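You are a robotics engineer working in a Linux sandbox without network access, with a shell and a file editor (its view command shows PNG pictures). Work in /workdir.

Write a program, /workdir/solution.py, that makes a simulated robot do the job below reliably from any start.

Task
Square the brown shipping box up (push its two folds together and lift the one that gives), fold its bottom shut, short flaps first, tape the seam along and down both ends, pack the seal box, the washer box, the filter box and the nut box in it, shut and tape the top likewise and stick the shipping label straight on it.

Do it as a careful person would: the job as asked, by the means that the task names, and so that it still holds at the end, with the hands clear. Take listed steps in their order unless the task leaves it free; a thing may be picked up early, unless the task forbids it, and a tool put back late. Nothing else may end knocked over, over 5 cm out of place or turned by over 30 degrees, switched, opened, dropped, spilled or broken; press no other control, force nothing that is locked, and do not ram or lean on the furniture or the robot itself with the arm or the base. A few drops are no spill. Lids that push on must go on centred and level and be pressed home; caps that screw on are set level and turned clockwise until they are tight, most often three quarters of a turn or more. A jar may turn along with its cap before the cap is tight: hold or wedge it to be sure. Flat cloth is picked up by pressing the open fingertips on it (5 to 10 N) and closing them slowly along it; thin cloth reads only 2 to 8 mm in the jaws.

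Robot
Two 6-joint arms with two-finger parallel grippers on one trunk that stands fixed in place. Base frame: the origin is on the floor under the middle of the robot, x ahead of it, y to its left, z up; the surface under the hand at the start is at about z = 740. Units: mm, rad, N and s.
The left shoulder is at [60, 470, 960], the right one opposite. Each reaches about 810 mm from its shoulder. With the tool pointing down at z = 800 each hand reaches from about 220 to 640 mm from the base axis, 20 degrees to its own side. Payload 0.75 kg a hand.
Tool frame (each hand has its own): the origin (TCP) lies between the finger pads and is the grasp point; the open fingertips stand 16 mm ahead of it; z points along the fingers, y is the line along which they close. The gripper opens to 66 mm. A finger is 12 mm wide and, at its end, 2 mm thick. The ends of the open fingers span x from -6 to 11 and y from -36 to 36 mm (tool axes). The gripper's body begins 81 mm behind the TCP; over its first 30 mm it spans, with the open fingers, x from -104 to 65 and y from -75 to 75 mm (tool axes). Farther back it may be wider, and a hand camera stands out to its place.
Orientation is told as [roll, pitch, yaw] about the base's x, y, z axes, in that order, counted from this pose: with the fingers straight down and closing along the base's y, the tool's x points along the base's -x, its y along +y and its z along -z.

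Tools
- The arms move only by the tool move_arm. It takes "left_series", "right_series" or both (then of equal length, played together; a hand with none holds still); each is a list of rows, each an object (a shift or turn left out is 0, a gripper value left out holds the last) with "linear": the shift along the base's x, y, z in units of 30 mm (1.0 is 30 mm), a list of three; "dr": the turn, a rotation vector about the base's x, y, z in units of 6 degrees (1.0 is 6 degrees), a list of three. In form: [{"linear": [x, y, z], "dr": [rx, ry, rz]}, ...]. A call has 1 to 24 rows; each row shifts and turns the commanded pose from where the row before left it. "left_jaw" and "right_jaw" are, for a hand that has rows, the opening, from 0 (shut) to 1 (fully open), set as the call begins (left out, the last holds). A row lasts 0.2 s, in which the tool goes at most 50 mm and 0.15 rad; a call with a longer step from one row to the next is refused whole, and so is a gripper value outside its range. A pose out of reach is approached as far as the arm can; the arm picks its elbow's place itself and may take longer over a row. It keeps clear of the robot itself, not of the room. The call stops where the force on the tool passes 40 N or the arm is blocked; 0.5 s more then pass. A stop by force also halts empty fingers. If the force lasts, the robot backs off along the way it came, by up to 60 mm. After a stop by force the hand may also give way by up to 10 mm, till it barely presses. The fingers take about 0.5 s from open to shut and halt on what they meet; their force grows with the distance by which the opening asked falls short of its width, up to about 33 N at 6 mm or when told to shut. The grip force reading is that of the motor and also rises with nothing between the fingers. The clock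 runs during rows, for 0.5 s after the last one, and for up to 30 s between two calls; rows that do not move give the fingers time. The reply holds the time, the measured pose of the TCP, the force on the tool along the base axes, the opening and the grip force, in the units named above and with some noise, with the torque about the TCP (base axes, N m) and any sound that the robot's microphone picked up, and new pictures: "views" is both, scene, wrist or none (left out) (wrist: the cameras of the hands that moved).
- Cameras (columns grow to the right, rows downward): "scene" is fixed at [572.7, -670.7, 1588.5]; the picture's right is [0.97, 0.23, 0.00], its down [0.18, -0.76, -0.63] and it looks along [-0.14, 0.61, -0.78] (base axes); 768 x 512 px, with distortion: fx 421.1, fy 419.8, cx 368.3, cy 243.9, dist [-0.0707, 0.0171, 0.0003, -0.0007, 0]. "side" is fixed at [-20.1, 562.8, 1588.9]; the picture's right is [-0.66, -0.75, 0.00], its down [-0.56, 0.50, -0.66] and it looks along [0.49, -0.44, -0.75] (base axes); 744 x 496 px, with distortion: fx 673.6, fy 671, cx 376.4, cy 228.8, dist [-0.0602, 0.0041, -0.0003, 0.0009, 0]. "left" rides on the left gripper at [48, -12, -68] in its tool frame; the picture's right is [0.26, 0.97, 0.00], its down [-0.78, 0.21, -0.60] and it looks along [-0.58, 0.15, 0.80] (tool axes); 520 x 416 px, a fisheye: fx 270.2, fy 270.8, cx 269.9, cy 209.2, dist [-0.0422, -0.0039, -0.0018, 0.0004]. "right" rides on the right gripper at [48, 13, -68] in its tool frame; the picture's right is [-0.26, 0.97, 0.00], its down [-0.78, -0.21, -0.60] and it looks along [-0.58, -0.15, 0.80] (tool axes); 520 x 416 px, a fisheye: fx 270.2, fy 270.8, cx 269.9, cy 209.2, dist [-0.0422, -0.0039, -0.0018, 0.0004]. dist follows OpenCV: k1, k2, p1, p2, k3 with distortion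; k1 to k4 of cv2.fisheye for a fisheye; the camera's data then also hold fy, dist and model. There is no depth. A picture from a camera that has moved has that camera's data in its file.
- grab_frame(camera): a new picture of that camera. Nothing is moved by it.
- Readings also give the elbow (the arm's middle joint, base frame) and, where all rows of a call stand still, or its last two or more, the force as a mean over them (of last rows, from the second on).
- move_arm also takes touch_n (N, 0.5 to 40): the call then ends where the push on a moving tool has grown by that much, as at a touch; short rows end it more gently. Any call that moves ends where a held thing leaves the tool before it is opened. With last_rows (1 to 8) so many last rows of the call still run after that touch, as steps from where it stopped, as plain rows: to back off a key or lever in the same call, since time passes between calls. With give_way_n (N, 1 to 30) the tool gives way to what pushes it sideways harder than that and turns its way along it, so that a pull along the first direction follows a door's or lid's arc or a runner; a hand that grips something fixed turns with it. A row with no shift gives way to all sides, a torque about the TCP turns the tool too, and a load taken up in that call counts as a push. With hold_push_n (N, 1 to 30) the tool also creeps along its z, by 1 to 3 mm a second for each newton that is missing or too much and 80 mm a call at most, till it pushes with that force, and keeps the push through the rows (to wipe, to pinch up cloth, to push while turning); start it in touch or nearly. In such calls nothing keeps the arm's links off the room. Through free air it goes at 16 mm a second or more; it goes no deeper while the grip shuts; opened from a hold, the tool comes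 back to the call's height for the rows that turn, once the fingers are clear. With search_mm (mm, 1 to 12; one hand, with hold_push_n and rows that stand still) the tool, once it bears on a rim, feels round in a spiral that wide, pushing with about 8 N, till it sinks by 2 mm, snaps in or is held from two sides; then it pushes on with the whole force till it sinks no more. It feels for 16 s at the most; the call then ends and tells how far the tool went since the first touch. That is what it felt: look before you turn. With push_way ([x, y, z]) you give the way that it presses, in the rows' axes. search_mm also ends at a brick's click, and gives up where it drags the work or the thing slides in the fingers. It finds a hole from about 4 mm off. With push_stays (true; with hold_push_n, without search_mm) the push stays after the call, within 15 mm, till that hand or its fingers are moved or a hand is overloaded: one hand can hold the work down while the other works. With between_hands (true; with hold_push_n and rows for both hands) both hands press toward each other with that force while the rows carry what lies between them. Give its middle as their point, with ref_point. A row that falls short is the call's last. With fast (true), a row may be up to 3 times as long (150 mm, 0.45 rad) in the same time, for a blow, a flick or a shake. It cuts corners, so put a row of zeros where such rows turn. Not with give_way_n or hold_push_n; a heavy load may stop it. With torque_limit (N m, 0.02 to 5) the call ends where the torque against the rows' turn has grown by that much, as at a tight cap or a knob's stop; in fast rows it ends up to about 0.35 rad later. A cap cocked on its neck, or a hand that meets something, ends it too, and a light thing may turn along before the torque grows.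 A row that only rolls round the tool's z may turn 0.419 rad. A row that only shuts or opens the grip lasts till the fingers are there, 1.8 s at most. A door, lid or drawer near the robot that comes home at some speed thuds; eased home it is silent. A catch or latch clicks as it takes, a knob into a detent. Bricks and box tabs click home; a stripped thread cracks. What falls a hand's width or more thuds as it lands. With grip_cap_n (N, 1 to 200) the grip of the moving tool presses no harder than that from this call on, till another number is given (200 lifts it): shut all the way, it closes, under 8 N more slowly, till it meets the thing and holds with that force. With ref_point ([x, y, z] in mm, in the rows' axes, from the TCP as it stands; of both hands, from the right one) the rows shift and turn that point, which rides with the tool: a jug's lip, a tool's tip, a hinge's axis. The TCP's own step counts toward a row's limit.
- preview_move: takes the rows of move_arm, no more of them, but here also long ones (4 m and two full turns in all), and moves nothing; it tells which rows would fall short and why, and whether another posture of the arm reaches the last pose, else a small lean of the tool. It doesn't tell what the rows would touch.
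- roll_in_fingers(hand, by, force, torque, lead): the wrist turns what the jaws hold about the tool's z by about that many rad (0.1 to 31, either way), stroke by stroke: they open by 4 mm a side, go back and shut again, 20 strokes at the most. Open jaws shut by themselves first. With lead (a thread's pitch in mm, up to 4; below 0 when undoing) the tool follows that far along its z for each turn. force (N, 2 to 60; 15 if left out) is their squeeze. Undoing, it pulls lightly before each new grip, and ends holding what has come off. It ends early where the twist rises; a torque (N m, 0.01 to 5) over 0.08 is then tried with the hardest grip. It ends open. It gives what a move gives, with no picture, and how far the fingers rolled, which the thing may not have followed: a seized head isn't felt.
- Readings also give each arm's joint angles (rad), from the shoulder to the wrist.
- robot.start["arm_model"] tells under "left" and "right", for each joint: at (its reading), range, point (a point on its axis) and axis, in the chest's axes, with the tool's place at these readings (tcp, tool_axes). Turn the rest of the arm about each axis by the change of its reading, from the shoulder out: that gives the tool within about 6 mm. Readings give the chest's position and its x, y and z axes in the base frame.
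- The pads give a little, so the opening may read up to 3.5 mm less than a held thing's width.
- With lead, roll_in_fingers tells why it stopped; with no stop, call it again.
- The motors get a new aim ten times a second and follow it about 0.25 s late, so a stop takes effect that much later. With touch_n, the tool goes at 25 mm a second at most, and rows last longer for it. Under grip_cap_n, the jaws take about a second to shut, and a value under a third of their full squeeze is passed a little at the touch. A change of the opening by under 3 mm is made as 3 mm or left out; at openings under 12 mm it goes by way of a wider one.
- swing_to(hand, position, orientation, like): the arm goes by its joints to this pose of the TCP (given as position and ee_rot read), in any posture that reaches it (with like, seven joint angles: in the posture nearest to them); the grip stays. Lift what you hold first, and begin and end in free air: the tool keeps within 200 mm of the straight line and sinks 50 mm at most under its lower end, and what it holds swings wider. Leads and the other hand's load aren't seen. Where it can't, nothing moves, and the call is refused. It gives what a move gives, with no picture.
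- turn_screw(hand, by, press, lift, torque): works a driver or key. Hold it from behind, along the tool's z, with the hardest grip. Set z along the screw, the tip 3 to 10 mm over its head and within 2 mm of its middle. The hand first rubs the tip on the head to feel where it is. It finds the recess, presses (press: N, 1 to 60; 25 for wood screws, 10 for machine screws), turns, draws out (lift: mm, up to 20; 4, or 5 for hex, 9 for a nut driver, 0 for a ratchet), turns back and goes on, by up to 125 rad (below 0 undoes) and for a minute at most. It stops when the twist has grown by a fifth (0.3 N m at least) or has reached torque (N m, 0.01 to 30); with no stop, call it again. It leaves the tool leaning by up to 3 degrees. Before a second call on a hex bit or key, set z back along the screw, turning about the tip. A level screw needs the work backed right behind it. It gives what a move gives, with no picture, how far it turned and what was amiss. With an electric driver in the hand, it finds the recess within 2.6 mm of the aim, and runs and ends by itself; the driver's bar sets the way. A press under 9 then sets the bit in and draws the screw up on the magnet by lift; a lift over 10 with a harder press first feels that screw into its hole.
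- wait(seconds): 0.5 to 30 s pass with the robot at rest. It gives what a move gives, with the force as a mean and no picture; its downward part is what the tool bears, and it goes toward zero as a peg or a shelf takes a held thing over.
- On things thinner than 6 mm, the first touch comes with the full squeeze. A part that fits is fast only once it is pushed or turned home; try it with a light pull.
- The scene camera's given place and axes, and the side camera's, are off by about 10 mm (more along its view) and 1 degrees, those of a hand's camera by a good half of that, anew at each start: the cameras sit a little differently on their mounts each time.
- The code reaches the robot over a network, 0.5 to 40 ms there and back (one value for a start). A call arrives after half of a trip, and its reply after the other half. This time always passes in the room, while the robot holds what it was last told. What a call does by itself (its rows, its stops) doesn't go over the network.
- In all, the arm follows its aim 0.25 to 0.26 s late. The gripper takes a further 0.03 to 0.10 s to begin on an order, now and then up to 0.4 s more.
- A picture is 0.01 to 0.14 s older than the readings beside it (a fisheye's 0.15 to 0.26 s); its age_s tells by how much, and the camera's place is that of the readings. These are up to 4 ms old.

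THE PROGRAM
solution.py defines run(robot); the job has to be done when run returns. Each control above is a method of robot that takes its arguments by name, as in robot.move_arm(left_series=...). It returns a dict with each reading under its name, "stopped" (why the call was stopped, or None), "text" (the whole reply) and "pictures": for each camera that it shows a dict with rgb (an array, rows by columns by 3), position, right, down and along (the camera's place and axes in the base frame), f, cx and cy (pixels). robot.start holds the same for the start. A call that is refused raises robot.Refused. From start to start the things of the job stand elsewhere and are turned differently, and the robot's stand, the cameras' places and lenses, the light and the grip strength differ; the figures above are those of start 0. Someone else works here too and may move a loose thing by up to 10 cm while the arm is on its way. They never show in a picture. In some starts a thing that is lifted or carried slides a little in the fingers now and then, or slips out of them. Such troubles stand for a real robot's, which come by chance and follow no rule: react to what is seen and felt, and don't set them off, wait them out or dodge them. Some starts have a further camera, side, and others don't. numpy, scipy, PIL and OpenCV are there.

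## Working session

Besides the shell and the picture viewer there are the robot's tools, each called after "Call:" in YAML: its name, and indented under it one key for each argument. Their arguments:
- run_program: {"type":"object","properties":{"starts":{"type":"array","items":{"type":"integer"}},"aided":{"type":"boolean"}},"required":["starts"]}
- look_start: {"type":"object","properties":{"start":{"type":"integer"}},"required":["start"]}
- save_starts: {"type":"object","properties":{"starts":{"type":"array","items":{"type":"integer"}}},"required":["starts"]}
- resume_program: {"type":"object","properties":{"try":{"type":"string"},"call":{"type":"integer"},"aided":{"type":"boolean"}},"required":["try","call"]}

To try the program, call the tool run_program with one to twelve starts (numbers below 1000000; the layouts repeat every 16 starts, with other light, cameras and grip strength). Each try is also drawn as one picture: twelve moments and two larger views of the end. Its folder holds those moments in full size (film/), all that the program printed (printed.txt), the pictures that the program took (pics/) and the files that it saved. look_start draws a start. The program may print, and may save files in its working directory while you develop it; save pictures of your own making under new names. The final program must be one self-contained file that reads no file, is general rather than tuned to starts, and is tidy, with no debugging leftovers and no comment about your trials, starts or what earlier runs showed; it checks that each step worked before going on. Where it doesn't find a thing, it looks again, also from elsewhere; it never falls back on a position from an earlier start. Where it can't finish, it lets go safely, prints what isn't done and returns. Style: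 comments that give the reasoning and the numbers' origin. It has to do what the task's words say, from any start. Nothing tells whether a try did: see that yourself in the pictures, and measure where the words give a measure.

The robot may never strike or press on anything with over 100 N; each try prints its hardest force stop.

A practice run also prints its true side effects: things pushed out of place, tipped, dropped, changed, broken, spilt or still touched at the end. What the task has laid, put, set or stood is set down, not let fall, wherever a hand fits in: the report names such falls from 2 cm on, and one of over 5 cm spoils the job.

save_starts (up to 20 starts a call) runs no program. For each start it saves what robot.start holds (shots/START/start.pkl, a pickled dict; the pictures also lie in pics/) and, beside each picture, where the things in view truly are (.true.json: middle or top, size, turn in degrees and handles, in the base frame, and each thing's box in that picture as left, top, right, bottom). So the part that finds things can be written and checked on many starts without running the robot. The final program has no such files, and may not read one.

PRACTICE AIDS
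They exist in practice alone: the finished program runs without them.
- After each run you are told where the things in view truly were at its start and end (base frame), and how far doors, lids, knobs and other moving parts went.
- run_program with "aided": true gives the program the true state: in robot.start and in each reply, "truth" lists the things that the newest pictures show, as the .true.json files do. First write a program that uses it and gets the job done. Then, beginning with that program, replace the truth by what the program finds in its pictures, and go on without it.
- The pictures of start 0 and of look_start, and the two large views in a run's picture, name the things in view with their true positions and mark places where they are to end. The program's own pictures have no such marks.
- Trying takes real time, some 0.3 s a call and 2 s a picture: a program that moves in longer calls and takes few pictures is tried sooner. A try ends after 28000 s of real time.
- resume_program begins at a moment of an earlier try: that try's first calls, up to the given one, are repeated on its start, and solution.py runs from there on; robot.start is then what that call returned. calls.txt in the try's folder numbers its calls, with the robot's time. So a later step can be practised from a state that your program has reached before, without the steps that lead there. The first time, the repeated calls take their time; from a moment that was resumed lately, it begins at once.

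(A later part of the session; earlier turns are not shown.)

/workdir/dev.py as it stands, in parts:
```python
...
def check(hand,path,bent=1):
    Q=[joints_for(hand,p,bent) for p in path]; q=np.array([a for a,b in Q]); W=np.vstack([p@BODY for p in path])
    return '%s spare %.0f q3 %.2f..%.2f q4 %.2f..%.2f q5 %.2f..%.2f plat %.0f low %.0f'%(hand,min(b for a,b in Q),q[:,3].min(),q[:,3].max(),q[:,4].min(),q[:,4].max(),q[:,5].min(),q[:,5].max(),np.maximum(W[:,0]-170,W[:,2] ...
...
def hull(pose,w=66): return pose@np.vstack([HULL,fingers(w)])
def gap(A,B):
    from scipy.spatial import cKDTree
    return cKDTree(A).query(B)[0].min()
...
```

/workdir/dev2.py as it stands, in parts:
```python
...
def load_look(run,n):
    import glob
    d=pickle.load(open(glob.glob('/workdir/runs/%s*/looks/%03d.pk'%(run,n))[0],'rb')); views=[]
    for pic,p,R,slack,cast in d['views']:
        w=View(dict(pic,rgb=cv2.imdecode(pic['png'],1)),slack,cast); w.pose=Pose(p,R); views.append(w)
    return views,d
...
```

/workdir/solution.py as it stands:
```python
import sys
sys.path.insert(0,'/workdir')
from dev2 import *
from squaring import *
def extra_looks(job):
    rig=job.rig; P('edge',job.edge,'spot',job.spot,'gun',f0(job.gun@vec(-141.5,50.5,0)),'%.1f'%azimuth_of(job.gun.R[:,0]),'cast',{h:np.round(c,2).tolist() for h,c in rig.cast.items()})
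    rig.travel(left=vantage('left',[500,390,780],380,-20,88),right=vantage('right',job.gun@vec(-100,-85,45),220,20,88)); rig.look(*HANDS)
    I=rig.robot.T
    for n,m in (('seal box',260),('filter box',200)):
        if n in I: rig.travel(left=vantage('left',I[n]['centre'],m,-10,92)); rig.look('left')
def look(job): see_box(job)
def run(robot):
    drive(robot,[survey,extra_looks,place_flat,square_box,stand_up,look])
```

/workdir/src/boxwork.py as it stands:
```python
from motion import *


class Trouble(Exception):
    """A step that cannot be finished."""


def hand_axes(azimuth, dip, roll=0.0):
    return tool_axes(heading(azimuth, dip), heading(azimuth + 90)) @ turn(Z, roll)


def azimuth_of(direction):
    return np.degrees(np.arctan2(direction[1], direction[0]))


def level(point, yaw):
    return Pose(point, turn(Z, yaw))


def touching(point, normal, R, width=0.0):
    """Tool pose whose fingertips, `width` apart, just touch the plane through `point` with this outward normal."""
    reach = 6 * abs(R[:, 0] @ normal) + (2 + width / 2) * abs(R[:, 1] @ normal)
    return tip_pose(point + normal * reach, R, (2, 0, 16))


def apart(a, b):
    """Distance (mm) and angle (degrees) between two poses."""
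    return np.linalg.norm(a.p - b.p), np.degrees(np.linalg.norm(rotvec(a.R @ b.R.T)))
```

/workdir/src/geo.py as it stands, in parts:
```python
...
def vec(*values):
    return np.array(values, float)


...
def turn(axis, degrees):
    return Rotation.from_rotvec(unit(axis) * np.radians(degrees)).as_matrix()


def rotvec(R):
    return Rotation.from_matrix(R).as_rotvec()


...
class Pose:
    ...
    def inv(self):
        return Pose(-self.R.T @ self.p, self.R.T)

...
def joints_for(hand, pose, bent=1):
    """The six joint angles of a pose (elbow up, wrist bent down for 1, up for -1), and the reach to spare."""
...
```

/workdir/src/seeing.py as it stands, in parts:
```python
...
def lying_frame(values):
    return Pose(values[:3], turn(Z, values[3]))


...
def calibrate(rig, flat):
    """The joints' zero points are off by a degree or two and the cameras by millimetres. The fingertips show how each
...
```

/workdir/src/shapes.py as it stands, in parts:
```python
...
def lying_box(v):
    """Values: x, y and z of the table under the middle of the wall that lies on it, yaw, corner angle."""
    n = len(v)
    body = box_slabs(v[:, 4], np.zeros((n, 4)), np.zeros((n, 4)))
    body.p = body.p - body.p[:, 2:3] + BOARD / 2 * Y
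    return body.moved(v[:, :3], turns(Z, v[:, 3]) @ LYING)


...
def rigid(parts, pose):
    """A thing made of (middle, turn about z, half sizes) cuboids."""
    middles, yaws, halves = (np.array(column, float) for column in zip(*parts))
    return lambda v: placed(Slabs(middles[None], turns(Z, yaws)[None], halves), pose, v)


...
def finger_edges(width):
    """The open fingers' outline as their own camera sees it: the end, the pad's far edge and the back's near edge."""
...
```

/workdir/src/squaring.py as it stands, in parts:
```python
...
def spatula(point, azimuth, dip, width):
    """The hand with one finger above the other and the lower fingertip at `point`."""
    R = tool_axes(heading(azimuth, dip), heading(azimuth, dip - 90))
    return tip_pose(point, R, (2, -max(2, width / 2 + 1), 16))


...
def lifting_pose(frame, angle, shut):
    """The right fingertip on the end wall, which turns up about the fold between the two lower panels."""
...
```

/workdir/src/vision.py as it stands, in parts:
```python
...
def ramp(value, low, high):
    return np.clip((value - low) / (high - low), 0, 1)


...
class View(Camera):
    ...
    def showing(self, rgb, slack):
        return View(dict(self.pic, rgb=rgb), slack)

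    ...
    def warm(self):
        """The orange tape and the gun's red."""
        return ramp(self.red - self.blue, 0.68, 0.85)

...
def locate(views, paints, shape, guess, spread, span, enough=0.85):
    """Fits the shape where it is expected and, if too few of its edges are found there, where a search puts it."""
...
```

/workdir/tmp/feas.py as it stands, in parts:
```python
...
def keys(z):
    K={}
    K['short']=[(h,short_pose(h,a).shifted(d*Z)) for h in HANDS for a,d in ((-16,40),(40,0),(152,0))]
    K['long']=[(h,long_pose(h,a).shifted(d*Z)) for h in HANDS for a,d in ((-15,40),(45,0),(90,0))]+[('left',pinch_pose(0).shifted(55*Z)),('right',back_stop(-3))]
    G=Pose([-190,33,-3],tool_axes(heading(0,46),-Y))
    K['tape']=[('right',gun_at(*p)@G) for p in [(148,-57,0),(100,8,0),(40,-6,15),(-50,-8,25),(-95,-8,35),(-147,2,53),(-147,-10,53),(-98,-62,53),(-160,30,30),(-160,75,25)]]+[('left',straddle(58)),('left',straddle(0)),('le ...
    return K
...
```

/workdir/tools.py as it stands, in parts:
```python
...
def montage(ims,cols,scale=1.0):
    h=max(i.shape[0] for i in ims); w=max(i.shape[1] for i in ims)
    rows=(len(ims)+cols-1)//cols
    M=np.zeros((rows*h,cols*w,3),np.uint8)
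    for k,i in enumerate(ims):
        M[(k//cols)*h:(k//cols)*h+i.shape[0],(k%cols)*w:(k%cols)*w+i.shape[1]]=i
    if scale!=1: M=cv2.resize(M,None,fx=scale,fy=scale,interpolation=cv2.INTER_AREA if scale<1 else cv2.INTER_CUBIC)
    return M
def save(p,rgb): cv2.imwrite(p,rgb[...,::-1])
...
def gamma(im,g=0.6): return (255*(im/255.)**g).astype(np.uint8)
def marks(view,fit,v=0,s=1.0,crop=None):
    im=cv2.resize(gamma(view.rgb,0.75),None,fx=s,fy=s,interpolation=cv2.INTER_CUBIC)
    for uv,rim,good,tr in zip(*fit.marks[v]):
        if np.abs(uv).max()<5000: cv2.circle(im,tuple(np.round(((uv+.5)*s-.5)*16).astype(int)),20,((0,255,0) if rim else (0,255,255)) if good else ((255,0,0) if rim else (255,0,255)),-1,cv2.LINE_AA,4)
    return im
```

View /workdir/runs/066_start0/film.png

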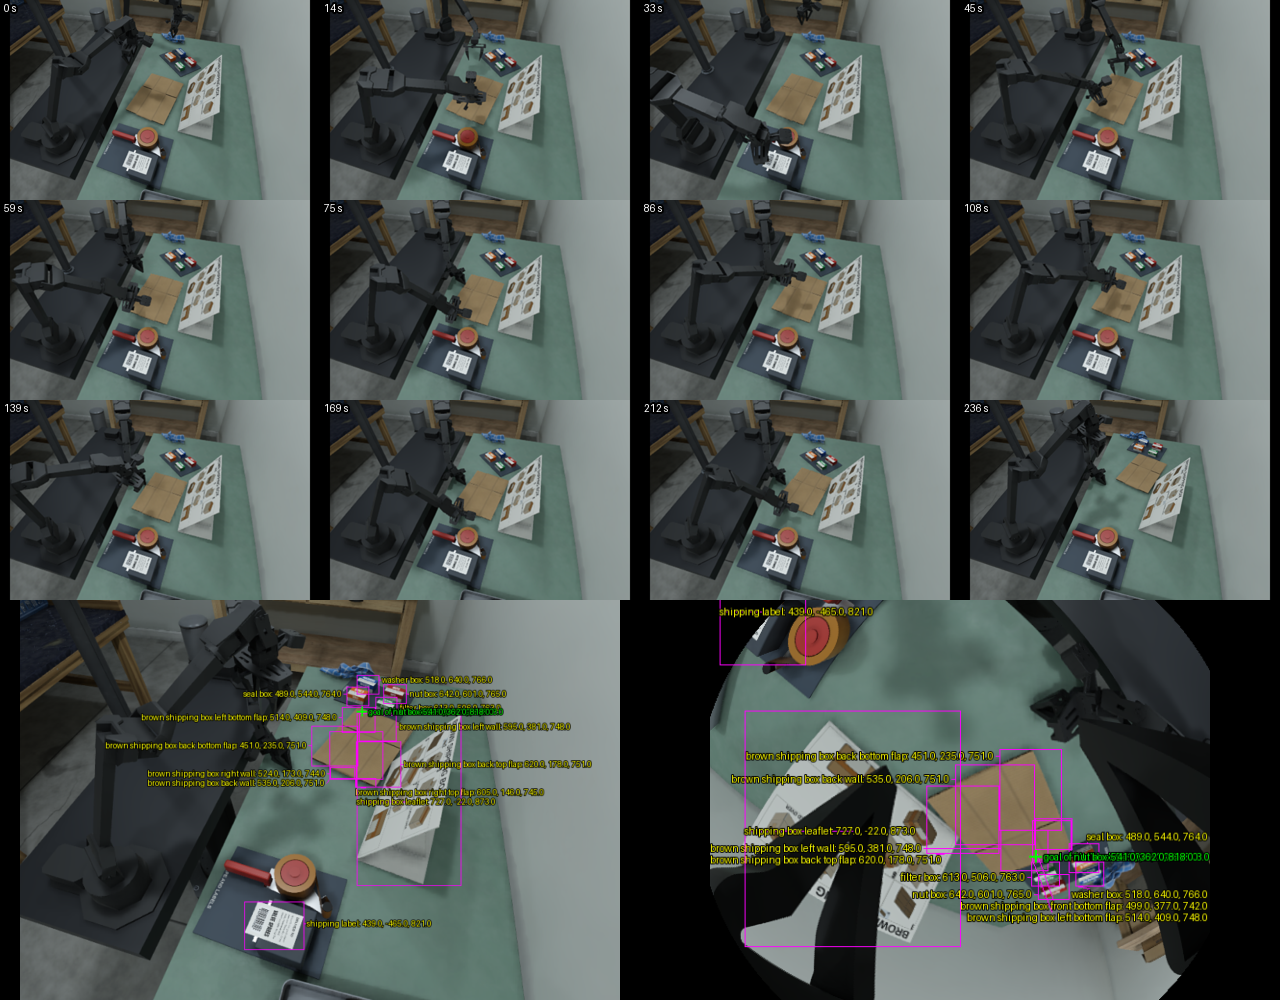

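```bash
cd /workdir; cat > tmp/cal1.py <<'E'
from dev2 import *
from tools import *
import seeing
run=sys.argv[1]
class Replay:
    def __init__(s,first):
        s.k=first-1; s.offsets={h:np.zeros(6) for h in HANDS}; s.mount=dict(MOUNT); s.cast={h:np.zeros(2) for h in HANDS}
    def travel(s,**k): pass
    def look(s,*h): s.k+=1; v,s.d=load_look(run,s.k); return v
    def pose(s,h): return Pose(*s.d['tool'][h])
    def joints(s,h): return joints_for(h,s.pose(h))[0]
    def note(s,*a): print(*a)
    def anchor(s,*a): pass
def true_flat(T):
    T=dict(T); T['front wall']=T['brown shipping box']
    b=lying_box(np.array([[0,0,740,0,2.]])).p[0]
    names={'left wall':1,'right wall':0,'front wall':2,'back wall':3}
    for i,e in ((4,'top'),(8,'bottom')):
        for w,k in (('left',1),('right',0),('front',2),('back',3)): names['%s %s flap'%(w,e)]=i+k
    ks=[k for k in names if k in T]; A=b[[names[k] for k in ks]]; B=np.array([T[k]['centre'] for k in ks],float)
    a,c=A[:,:2]-A[:,:2].mean(0),B[:,:2]-B[:,:2].mean(0)
    yaw=np.degrees(np.arctan2((a[:,0]*c[:,1]-a[:,1]*c[:,0]).sum(),(a*c).sum())); R=turn(Z,yaw)
    p=B.mean(0)-R@A.mean(0); print('truth res',np.abs(A@R.T+p-B).max(0),p[2])
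    return vec(p[0],p[1],740,yaw,2)
if __name__=='__main__':
    v,d=load_look(run,2); tf=true_flat(d['truth']); print('true',tf)
    r=Replay(2); box=calibrate(r,tf); print(box)
    for h in HANDS: print(h,'mount',r.mount[h].p-MOUNT[h].p,np.degrees(rotvec(r.mount[h].R@MOUNT[h].R.T)))
    ims=[]
    for i,hand in enumerate(HANDS):
        views=[load_look(run,k)[0][i] for k in range(2,6)]
        view=views[0].showing(np.mean([v.rgb for v in views],0),(6.,.6)); view.pose=MOUNT[hand]
        fit=Fit([view],[ramp(view.light,85,55)],finger_edges(66),[0],[0],reaches=(30,20,12,6,3))
        print(hand,fit.quality,fit.errors[0,:3],np.degrees(fit.errors[0,3:]),np.sqrt(np.diag(np.linalg.inv(fit.information)))[:3])
        ims.append(marks(view,fit,0,1.4))
    save('tmp/v.png',montage(ims,2))
E
./py tmp/cal1.py 066
```

```text
truth res [0.3 0.7 0.5] 0.12185936070432035
true [438.   69.  740.  -11.5   2. ]
calibration n 8 chi 0.52 max 1.6 [array([ 0.8, -0.5,  0.4,  0.1, -2.5,  2. ]), array([-0.6, -0.2, -0. , -0.1,  0.8, -1. ])] [442.2  64.3 740.  -12.    2. ]
[442.2  64.3 740.  -12.    2. ]
left mount [-1.6  0.9  3.3] [-0.   0.4 -0.2]
right mount [-7.8 -5.8  9.3] [ 0.7 -0.1  0.7]
left 0.9586776859504132 [-1.6  0.9  3.4] [ 0.   0.3 -0.2] [0.4 0.7 0.5]
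right 0.9586776859504132 [-7.9 -6.3  9.3] [ 0.3 -0.1  0.5] [0.3 0.6 0.4]
```

View /workdir/tmp/v.png

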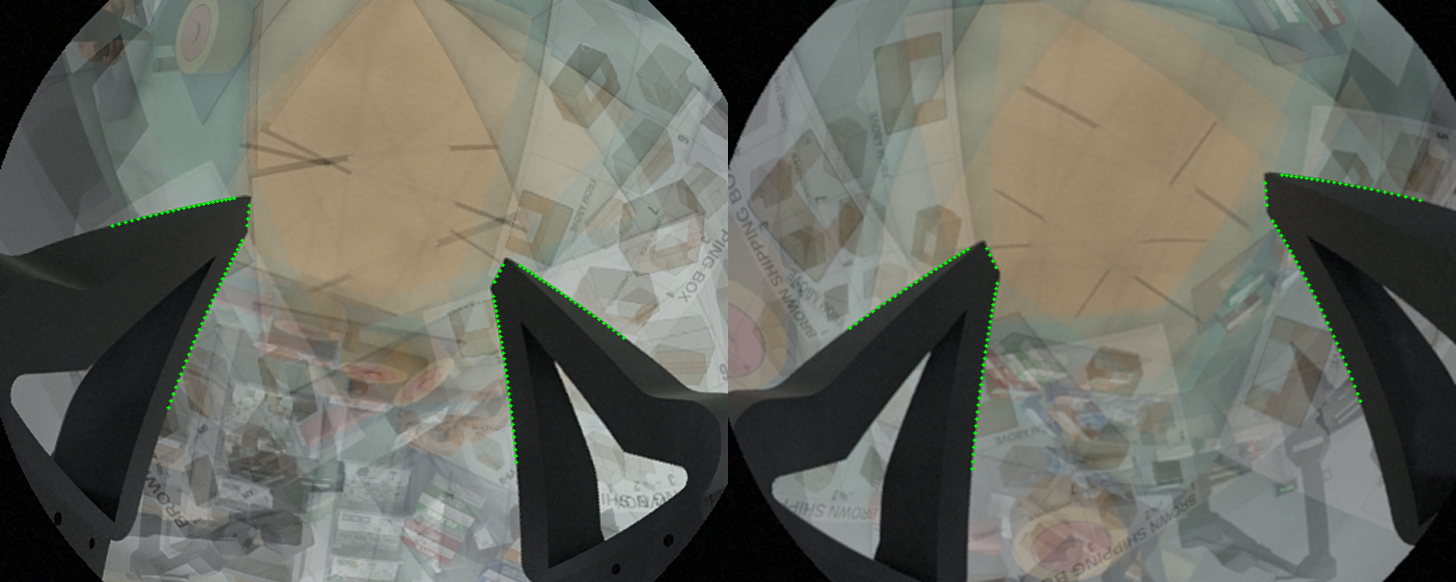

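```bash
cd /workdir/runs; ls | head -22 | tr '\n' ' '; for d in 00[2-9]_* 01[0-9]_*; do echo "$d $(grep -c . $d/solution.py) $(grep -o 'lw=[0-9]*' $d/log.txt 2>/dev/null | tr '\n' ' ' | cut -c1-120)"; done
```

```text
002_start4 003_start4 004_start4 005_start4 006_start4 007_start4 008_start4 009_start21 009_start4 010_start21 011_start4 012_start4 013_start4 014_start4 015_start4 016_start4 017_start4 018_start4 019_start4 020_start4 021_start4 022_start4 002_start4 43 
003_start4 6 
004_start4 34 
005_start4 27 
006_start4 20 
007_start4 23 
008_start4 24 
009_start21 20 
009_start4 20 
010_start21 16 
011_start4 24 
012_start4 19 
013_start4 17 
014_start4 40 lw=2 lw=2 lw=2 lw=2 lw=2 lw=2 lw=2 lw=2 lw=2 lw=2 lw=2 lw=2 lw=2 lw=2 lw=2 lw=2 lw=2 lw=2 lw=2 lw=2 lw=2 lw=2 lw=2 lw=2 
015_start4 32 lw=2 lw=2 lw=2 lw=2 lw=2 lw=2 lw=2 lw=2 lw=2 lw=2 lw=2 lw=4 lw=7 lw=7 lw=6 lw=6 lw=6 
016_start4 41 lw=2 lw=2 lw=2 lw=2 lw=2 lw=2 lw=2 lw=2 lw=2 lw=2 lw=2 lw=5 lw=9 lw=12 lw=15 lw=19 lw=2 lw=2 lw=2 
017_start4 38 lw=2 lw=2 lw=2 lw=2 lw=2 lw=2 lw=2 lw=2 lw=2 lw=2 lw=2 lw=2 lw=2 lw=2 lw=2 lw=2 lw=2 lw=2 lw=2 
018_start4 45 lw=2 lw=2 lw=2 lw=2 lw=2 lw=2 lw=2 lw=2 lw=2 lw=2 lw=2 lw=5 lw=24 lw=48 lw=55 lw=83 lw=109 lw=92 lw=74 lw=53 lw=53 
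019_start4 15 lw=109 lw=105 lw=101 lw=94 lw=88 lw=84 lw=81 lw=52 lw=52 lw=48 
```

```bash
cd /workdir/runs; for r in 005 008 012; do echo "--- $r"; sed -n '4,$p' ${r}_start4/solution.py | cut -c1-200; done; for r in 003 004 005 006 007 008 011 012 013; do echo $r $(grep -o "left wall[^,;]*[,;]" ${r}_start4/printed.txt | head -3 | tr '\n' ' ' | cut -c1-100) $(wc -l < ${r}_start4/printed.txt); done; cut -c1-150 012_start4/printed.txt | tail -30
```

```text
--- 005
def run(robot):
    rig=Rig(robot)
    def show(tag,pic=False):
        st(rig,tag); 
        r=robot.grab_frame(camera='side') if pic else rig.reply
        boxst(r)
    RL=tool_axes(heading(-70,55),-X); RR=tool_axes(heading(70,55),X)
    RL=tool_axes(heading(-90,55),X); RR=tool_axes(heading(90,55),-X)
    print(RL[:,0],RR[:,0])
    def tip(p,R): return Pose(np.array(p,float)-R@vec(3,0,16),R)
    rig.move(left=tip([410,200,850],RL),right=tip([410,-230,850],RR),jaws={'left':50,'right':50});show('above')
    rig.move(left=tip([410,180,775],RL),right=tip([410,-225,775],RR));show('low')
    rig.move(left=tip([410,180,730],RL),step=5,touch_n=4);
    rig.move(right=tip([410,-225,730],RR),step=5,touch_n=4);show('touch',True)
    l=rig.cmd['left'];r=rig.cmd['right']
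    l=l.shifted([0,-18,-1]); r=r.shifted([0,12,0])
    rig.move(left=l,right=r,step=5);show('in')
    for k in range(4):
        r=r.shifted([0,4,1]); rig.move(right=r,step=5);show('push')
    base=r
    for a in (8,16,25,40,60,75,90):
        r=base.shifted([0,150*(1-np.cos(np.radians(a))),150*np.sin(np.radians(a))])
        rig.move(right=r,step=10);show('arc%d'%a,a in(25,90))
    rig.move(right=r.shifted([0,-30,-10]),step=5);show('back',True)
--- 008
def run(robot):
    rig=Rig(robot)
    def show(tag,pic=False,hands=['right']):
        st(rig,tag,hands); 
        r=robot.grab_frame(camera='side') if pic else rig.reply
        boxst(r)
    RL=tool_axes(heading(-90,55),X); RR=tool_axes(heading(90,78),-X)
    def tip(p,R): return Pose(np.array(p,float)-R@vec(3,0,16),R)
    rig.move(left=tip([410,200,850],RL),right=tip([410,-230,850],RR),jaws={'left':50,'right':50})
    rig.move(left=tip([410,180,760],RL),right=tip([410,-228,760],RR))
    rig.move(left=tip([410,180,732],RL),right=tip([410,-228,733],RR),step=5);show('touch',True,HANDS)
    l=tip([410,158,737],RL);r=tip([410,-212,737],RR)
    rig.move(left=l,right=r,step=5);show('in',False,HANDS)
    for k in range(4):
        r=r.shifted([0,4,2]); rig.move(right=r,step=5);show('push')
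    base=r
    for a in (8,16,25,40,60,75,90):
        r=base.shifted([0,150*(1-np.cos(np.radians(a))),150*np.sin(np.radians(a))])
        r=r.turned(turn(X,min(a,30)),r@vec(3,0,16))
        rig.move(right=r,step=10);show('arc%d'%a,a in(25,90))
    rig.move(right=r.shifted([0,-30,-10]),step=5);show('back',True)
--- 012
def run(robot):
    rig=Rig(robot)
    def show(tag,pic=False,hands=HANDS):
        st(rig,tag,hands); 
        T=things(rig.reply); P('      ',[(k[:6],T[k]['now'],T[k]['centre']) for k in T if k.endswith('wall')])
    RL=tool_axes(heading(-90,60),X); RR=tool_axes(heading(90,82),-X)
    tip=lambda p,R:tip_pose(p,R,(9,0,16))
    rig.move(left=tip([410,200,850],RL),right=tip([410,-230,850],RR),jaws={'left':50,'right':50})
    rig.reach(left=tip([410,178,760],RL),right=tip([410,-240,760],RR))
    rig.move(left=tip([410,178,735],RL),right=tip([410,-240,741],RR),step=5);show('touch',False,HANDS)
    r=tip([410,-205,746],RR); l=rig.aim['left']
    rig.move(right=r,step=5);show('in')
    for k in range(9):
        r=r.shifted([0,5,1]); l=l.shifted([0,-4,0]); s=rig.move(left=l,right=r,step=5);show('push')
        if s: break
    save_state(rig)
003 2
004 41
005 49
006 8
007 30
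008 30
011 0
012 0
013 0
```

```bash
cd /workdir/runs; for r in 005 008; do echo "--- $r"; cut -c1-150 ${r}_start4/printed.txt | grep -v '^ *$' | tail -26; done; echo --- 012; cut -c1-150 012_start4/log.txt | tail -22
```

```text
--- 005
push r t 11.8 p [ 407.7 -205.2  800.4] err [-1.2 -2.6  2.1] [-0.1  0.  -0.1] F [-4.8 -2.9  0.4] w 50.0 q 0.40 0.50 1.96 0.99 0.72 -1.96 
   BOX  [410.0, 50.0, 742.0] -90.0 0 bb=0 bt=0 bW=178 fb=0 ft=0 lb=0 lt=0 lW=2
arc8 l t 12.9 p [405.1 176.4 758.2] err [-0.3  2.2  2. ] [ 0.3 -0.3 -0.2] F [-4.6  3.9  3.2] w 50.0 q 0.47 0.62 1.92 1.12 0.62 -2.05 
arc8 r t 12.9 p [ 407.2 -205.   813.7] err [-1.7 -3.9 -5.5] [-0.4  0.8 -0.3] F [-1.3 -1.4 -5.7] w 50.0 q 0.40 0.46 1.96 0.94 0.74 -1.89 
   BOX  [410.0, 50.0, 742.0] -90.0 0 bb=0 bt=0 bW=178 fb=0 ft=0 lb=0 lt=0 lW=2
arc16 l t 14.1 p [405.2 176.3 758.2] err [-0.2  2.1  2. ] [ 0.3 -0.3 -0.2] F [-3.9  1.8  2. ] w 50.0 q 0.47 0.62 1.92 1.12 0.62 -2.05 
arc16 r t 14.1 p [ 407.9 -201.3  833.9] err [-1.  -4.5 -5.7] [-0.4  0.8 -0.3] F [-1.4 -0.8 -4.6] w 50.0 q 0.41 0.42 1.94 0.89 0.78 -1.81 
   BOX  [410.0, 50.0, 742.0] -90.0 0 bb=0 bt=0 bW=178 fb=0 ft=0 lb=0 lt=0 lW=2
arc25 l t 15.2 p [405.3 176.2 758.2] err [-0.1  2.   2. ] [ 0.3 -0.3 -0.2] F [-3.   2.7  2.7] w 50.0 q 0.47 0.62 1.92 1.12 0.62 -2.05 
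arc25 r t 15.2 p [ 407.9 -192.9  854.6] err [-1.  -4.4 -7.1] [-0.6  0.8 -0.2] F [-1.7 -1.5 -5. ] w 50.0 q 0.43 0.38 1.92 0.84 0.81 -1.73 
   BOX  [410.0, 50.0, 742.0] -90.0 0 bb=0 bt=0 bW=178 fb=0 ft=0 lb=0 lt=0 lW=2
arc40 l t 16.6 p [405.4 176.1 758.2] err [0.  1.9 2. ] [ 0.3 -0.3 -0.2] F [-3.3  2.2  2.8] w 50.0 q 0.47 0.62 1.92 1.12 0.62 -2.05 
arc40 r t 16.6 p [ 409.2 -171.9  886.2] err [ 0.3 -4.4 -8.5] [-0.7  0.9 -0.2] F [-1.  -1.1 -5.4] w 50.0 q 0.47 0.34 1.84 0.78 0.86 -1.58 
   BOX  [410.0, 50.0, 742.0] -90.0 0 bb=0 bt=0 bW=178 fb=0 ft=0 lb=0 lt=0 lW=2
arc60 l t 18.3 p [405.4 175.9 758.2] err [0.  1.7 2. ] [ 0.3 -0.3 -0.2] F [-2.8  1.4  1.1] w 50.0 q 0.47 0.62 1.92 1.12 0.62 -2.05 
arc60 r t 18.3 p [ 410.1 -129.9  921.5] err [ 1.2 -2.3 -6.7] [-0.8  0.6 -0.1] F [-2.2 -1.7 -4.1] w 50.0 q 0.56 0.34 1.71 0.70 0.91 -1.40 
   BOX  [410.0, 50.0, 742.0] -90.0 0 bb=0 bt=0 bW=178 fb=0 ft=0 lb=0 lt=0 lW=2
arc75 l t 19.6 p [405.2 175.9 758.1] err [-0.2  1.7  1.9] [ 0.3 -0.3 -0.2] F [-2.5  1.2  2.6] w 50.0 q 0.47 0.62 1.92 1.12 0.62 -2.05 
arc75 r t 19.6 p [410.5 -94.1 943.4] err [ 1.6 -2.7  0.2] [-0.4 -0.2 -0.1] F [-7.6 -6.2 -1.4] w 50.0 q 0.63 0.37 1.59 0.65 0.93 -1.27 
   BOX  [410.0, 50.0, 742.0] -90.0 0 bb=0 bt=0 bW=178 fb=0 ft=0 lb=0 lt=0 lW=2
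arc90 l t 21.0 p [405.2 175.8 758.1] err [-0.2  1.6  1.9] [ 0.3 -0.3 -0.2] F [-2.4  1.9  0.7] w 50.0 q 0.47 0.62 1.92 1.12 0.62 -2.05 
arc90 r t 21.0 p [411.  -54.5 948.7] err [ 2.1 -1.9  0.4] [-0.5 -0.2 -0.1] F [-7.1 -7.4 -0.6] w 50.0 q 0.70 0.44 1.45 0.60 0.94 -1.16 
   BOX  [410.0, 50.0, 742.0] -90.0 0 bb=0 bt=0 bW=178 fb=0 ft=0 lb=0 lt=0 lW=2
back l t 22.9 p [405.3 175.7 758.1] err [-0.1  1.5  1.9] [ 0.3 -0.4 -0.1] F [-3.   1.9  1.7] w 50.0 q 0.47 0.62 1.92 1.12 0.62 -2.05 
back r t 22.9 p [412.1 -79.4 931.2] err [ 3.2  3.2 -7.1] [-0.9  0.4  0.1] F [ 8.8  7.2 -1.7] w 50.0 q 0.66 0.42 1.54 0.64 0.92 -1.25 
   BOX  [410.0, 50.0, 742.0] -90.0 0 bb=0 bt=0 bW=178 fb=0 ft=0 lb=0 lt=0 lW=2
--- 008
in r t 7.4 p [ 409.  -220.8  760.4] err [0. 0. 0.] [0. 0. 0.] F [-2.2  0.3  1.3] w 49.9 q 0.53 0.57 1.85 0.34 0.66 -1.32 stopped in row 4 (left hand):
   BOX  [410.0, 50.0, 742.0] -90.0 0 bb=0 bt=0 bW=178 ft=0 lb=0 lt=0 lW=2
push r t 8.5 p [ 410.1 -216.3  758.8] err [ 0.1 -7.9  3.5] [-0.1  0.3 -0.1] F [-5.9 -5.9 12.7] w 50.5 q 0.55 0.57 1.85 0.30 0.64 -1.26 
   BOX  [410.0, 51.0, 742.0] -90.0 0 bb=0 bt=0 bW=178 fb=0 ft=0 lb=0 lt=0 lW=2
push r t 9.2 p [ 411.  -214.6  759. ] err [  1.  -10.2   1.7] [-0.3  0.1 -0.2] F [-5.8 -6.6  2.6] w 50.0 q 0.55 0.57 1.84 0.29 0.64 -1.25 
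   BOX  [409.0, 53.0, 742.0] -90.0 0 bb=0 bt=0 bW=178 fb=0 ft=0 lb=0 lt=0 lW=2
push r t 9.9 p [ 410.3 -205.   760.8] err [ 0.3 -4.6  1.5] [-0.  -0.2 -0. ] F [-6.6 -5.9  3.5] w 50.0 q 0.57 0.58 1.83 0.29 0.64 -1.23 
   BOX  [407.0, 62.0, 742.0] -89.0 0 bb=0 bt=0 bW=178 fb=0 ft=0 lb=0 lt=0 lW=2
push r t 10.7 p [ 409.8 -200.8  762.6] err [-0.2 -4.4  1.3] [-0.  -0.1 -0. ] F [-5.8 -4.6  1.7] w 50.0 q 0.58 0.58 1.82 0.29 0.65 -1.22 
   BOX  [406.0, 66.0, 742.0] -89.0 0 bb=0 bt=0 bW=178 fb=0 ft=0 lb=0 lt=0 lW=2
arc8 r t 11.8 p [ 410.9 -197.7  777.4] err [ 0.9 -0.5 -4.5] [-0.2 -0.   0. ] F [ 7.6  5.9 -4. ] w 50.0 q 0.53 0.54 1.87 0.52 0.62 -1.45 
   BOX  [405.0, 69.0, 742.0] -88.0 0 bb=0 bt=0 bW=178 fb=0 ft=0 lb=0 lt=0 lW=2
arc16 r t 12.9 p [ 411.9 -195.7  797.6] err [ 1.9 -0.6 -4.3] [-0.3  0.4 -0.4] F [ 6.1  3.9 -4.5] w 50.0 q 0.48 0.49 1.91 0.75 0.65 -1.68 
   BOX  [405.0, 69.0, 742.0] -88.0 0 bb=0 bt=0 bW=178 fb=0 ft=0 lb=0 lt=0 lW=2
arc25 r t 14.3 p [ 411.2 -188.5  818.9] err [ 1.2  0.7 -4.1] [-0.3  0.1 -0.5] F [ 7.   4.4 -4.5] w 50.0 q 0.43 0.46 1.95 1.00 0.70 -1.92 
   BOX  [405.0, 69.0, 742.0] -88.0 0 bb=0 bt=0 bW=178 fb=0 ft=0 lb=0 lt=0 lW=2
arc40 r t 15.6 p [ 409.4 -174.8  846. ] err [-0.6 -5.4 -9.3] [-0.8  1.  -0.7] F [-1.3 -1.6 -5.4] w 50.0 q 0.44 0.42 1.94 1.06 0.75 -1.92 
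   BOX  [405.0, 69.0, 742.0] -88.0 0 bb=0 bt=0 bW=178 fb=0 ft=0 lb=0 lt=0 lW=2
arc60 r t 17.4 p [ 409.8 -133.   878.3] err [ -0.2  -3.5 -10.5] [-1.   1.1 -0.7] F [ 0.1 -1.3 -4.5] w 50.0 q 0.53 0.40 1.84 0.96 0.76 -1.70 
   BOX  [405.0, 69.0, 742.0] -88.0 0 bb=0 bt=0 bW=178 fb=0 ft=0 lb=0 lt=0 lW=2
arc75 r t 18.7 p [411.  -96.8 902.9] err [ 1.  -3.5 -0.9] [-0.2  0.  -0.6] F [-6.6 -5.8  1.3] w 50.0 q 0.60 0.40 1.74 0.91 0.76 -1.57 
   BOX  [405.0, 69.0, 742.0] -88.0 0 bb=0 bt=0 bW=178 fb=0 ft=0 lb=0 lt=0 lW=2
arc90 r t 20.0 p [411.2 -57.9 907.3] err [ 1.2 -3.4 -1.6] [-0.3  0.1 -0.6] F [-7.3 -6.7  0.4] w 50.0 q 0.67 0.46 1.62 0.86 0.75 -1.44 
   BOX  [405.0, 69.0, 742.0] -88.0 0 bb=0 bt=0 bW=178 fb=0 ft=0 lb=0 lt=0 lW=2
back r t 22.0 p [412.7 -82.8 890.9] err [ 2.7  1.7 -8. ] [-0.6  0.5 -0.6] F [ 7.5  5.5 -2.4] w 50.0 q 0.63 0.45 1.70 0.91 0.75 -1.55 
   BOX  [405.0, 69.0, 742.0] -88.0 0 bb=0 bt=0 bW=178 fb=0 ft=0 lb=0 lt=0 lW=2
--- 012
push r t11 [418 -207 761] e [7.6 -18.4 -4.0] 1.4 F [-6 -13 1] w50.0 q5 0.72
       [('left w', 2.0, [411.0, 93.0, 750.0]), ('back w', 178.0, [415.0, -92.0, 751.0])]
push l t12 [419 178 757] e [8.8 11.8 3.4] 1.3 F [-7 14 9] w50.0 q5 0.56
push r t12 [419 -207 761] e [9.1 -23.7 -4.8] 1.8 F [-7 -16 4] w50.0 q5 0.73
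       [('left w', 2.0, [413.0, 93.0, 750.0]), ('back w', 178.0, [417.0, -92.0, 751.0])]
push l t13 [421 178 757] e [11.3 15.3 3.6] 1.5 F [-9 16 14] w49.9 q5 0.56
push r t13 [421 -207 761] e [11.1 -29.0 -5.8] 2.2 F [-8 -20 3] w50.0 q5 0.74
       [('left w', 2.0, [416.0, 93.0, 750.0]), ('back w', 178.0, [419.0, -92.0, 751.0])]
push l t14 [423 178 757] e [13.2 19.3 3.7] 1.9 F [-10 20 15] w50.0 q5 0.56
push r t14 [423 -207 761] e [13.1 -33.9 -6.8] 2.6 F [-9 -23 3] w50.0 q5 0.75
       [('left w', 2.0, [418.0, 93.0, 750.0]), ('back w', 178.0, [421.0, -92.0, 751.0])]
push l t15 [424 177 757] e [14.1 23.1 3.5] 1.8 F [-14 23 17] w48.7 q5 0.56
push r t15 [424 -207 761] e [14.3 -38.8 -8.3] 3.0 F [-9 -23 3] w50.0 q5 0.76
       [('left w', 2.0, [419.0, 93.0, 750.0]), ('back w', 178.0, [422.0, -92.0, 751.0])]
push l t16 [426 177 757] e [15.5 27.2 3.5] 2.0 F [-16 27 21] w49.0 q5 0.56
push r t16 [426 -207 761] e [16.1 -43.6 -9.4] 3.5 F [-10 -26 2] w50.0 q5 0.78
       [('left w', 2.0, [420.0, 93.0, 750.0]), ('back w', 178.0, [424.0, -92.0, 751.0])]
push l t17 [426 178 757] e [0.0 0.0 0.0] 0.0 F [-4 2 4] w49.6 q5 0.57
push r t17 [428 -207 760] e [0.0 0.0 0.0] 0.0 F [4 3 2] w50.2 q5 0.78
   >> stops so far: 1, the hardest at 40 N
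   >> stopped in row 2 (left hand): the force on the tool passed its limit at 40 N (the readings are from after the stop); the commanded pose is now t
       [('left w', 2.0, [421.0, 93.0, 750.0]), ('back w', 178.0, [425.0, -92.0, 750.0])]
```

```bash
cd /workdir; cat > tmp/a.py <<'E'
from dev2 import *
from squaring import *
from tools import *
for x,yaw in ((440,-8),(440,2),(465,0)):
  for y in (-20,130):
    F=lying_frame(vec(x,y,740,yaw))
    print(x,yaw,y,[check('left',[F@spatula(vec(-148,-22,0),az,dip,0)]).split('left')[1] for az,dip in ((-15,45),(-30,45))])
F=Pose([0,0,0])
for az,dip in ((-15,49),(-15,45),(-30,45)):
  L=hull(spatula(vec(-123,-22,3),az,dip,0),0)
  print(az,dip,'front',L[L[:,2]>30][:,0].max(),[round(gap(L,hull(lifting_pose(F,a,s),0 if s else 66))) for s in (0,1) for a in (30,60,90,110,135,150)])
v,d=load_look('066',7); w=v[0]; w.known[:]=1
mid=Pose([590,-380,775])@Pose([-140,50,0]); parts=[(vec(*p)-[-140,50,0],y,h) for p,y,h in GUN]
fit=locate(v,[w.warm()],rigid(parts,mid),np.zeros(6),[30,30,1,0,0,10],[170,200,0,0,0,50]); print(fit.x,fit.quality,d['truth'].keys())
a=marks(w,fit,0,3)[300:800,500:1100]
ims=[a]+[gamma(load_look('066',k)[0][i].rgb,.8) for k,i in ((8,0),(8,1),(9,0),(10,0))]
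save('tmp/v.png',montage(ims,3,0.85))
E
./py tmp/a.py
```

```text
440 -8 -20 [' spare 158 q3 -1.35..-1.35 q4 0.64..0.64 q5 0.53..0.53 plat -16 low 757', ' spare 186 q3 -1.74..-1.74 q4 0.44..0.44 q5 0.67..0.67 plat -25 low 757']
440 -8 130 [' spare 301 q3 -1.99..-1.99 q4 0.63..0.63 q5 1.19..1.19 plat -16 low 757', ' spare 325 q3 -2.50..-2.50 q4 0.59..0.59 q5 1.38..1.38 plat -25 low 757']
440 2 -20 [' spare 109 q3 -1.10..-1.10 q4 0.82..0.82 q5 0.39..0.39 plat -17 low 757', ' spare 143 q3 -1.35..-1.35 q4 0.58..0.58 q5 0.43..0.43 plat -15 low 757']
440 2 130 [' spare 254 q3 -1.59..-1.59 q4 0.68..0.68 q5 0.96..0.96 plat -17 low 757', ' spare 285 q3 -2.04..-2.04 q4 0.58..0.58 q5 1.14..1.14 plat -15 low 757']
465 0 -20 [' spare 114 q3 -1.15..-1.15 q4 0.75..0.75 q5 0.37..0.37 plat 5 low 757', ' spare 145 q3 -1.42..-1.42 q4 0.52..0.52 q5 0.42..0.42 plat 5 low 757']
465 0 130 [' spare 257 q3 -1.70..-1.70 q4 0.63..0.63 q5 0.98..0.98 plat 5 low 757', ' spare 285 q3 -2.20..-2.20 q4 0.55..0.55 q5 1.18..1.18 plat 5 low 757']
-15 49 front -123.67808251020273 [152, 131, 109, 91, 47, 24, 167, 158, 112, 90, 45, 24]
-15 45 front -128.3857534433691 [159, 139, 117, 100, 55, 32, 173, 165, 120, 99, 51, 33]
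-30 45 front -124.27572814483273 [168, 145, 119, 101, 59, 33, 205, 172, 126, 103, 57, 36]
[-39.3  -2.5   0.1   0.    0.   -5.3] 0.7934782608695652 dict_keys(['brown shipping box', 'seal box', 'inside', 'washer box', 'filter box', 'nut box', 'shipping label', 'order board', 'back bottom flap', 'back wall', 'front bottom flap', 'right wall', 'left bottom flap', 'left wall', 'back top flap', 'left top flap', 'red tape gun', 'right top flap', 'right bottom flap', 'front top flap'])
```

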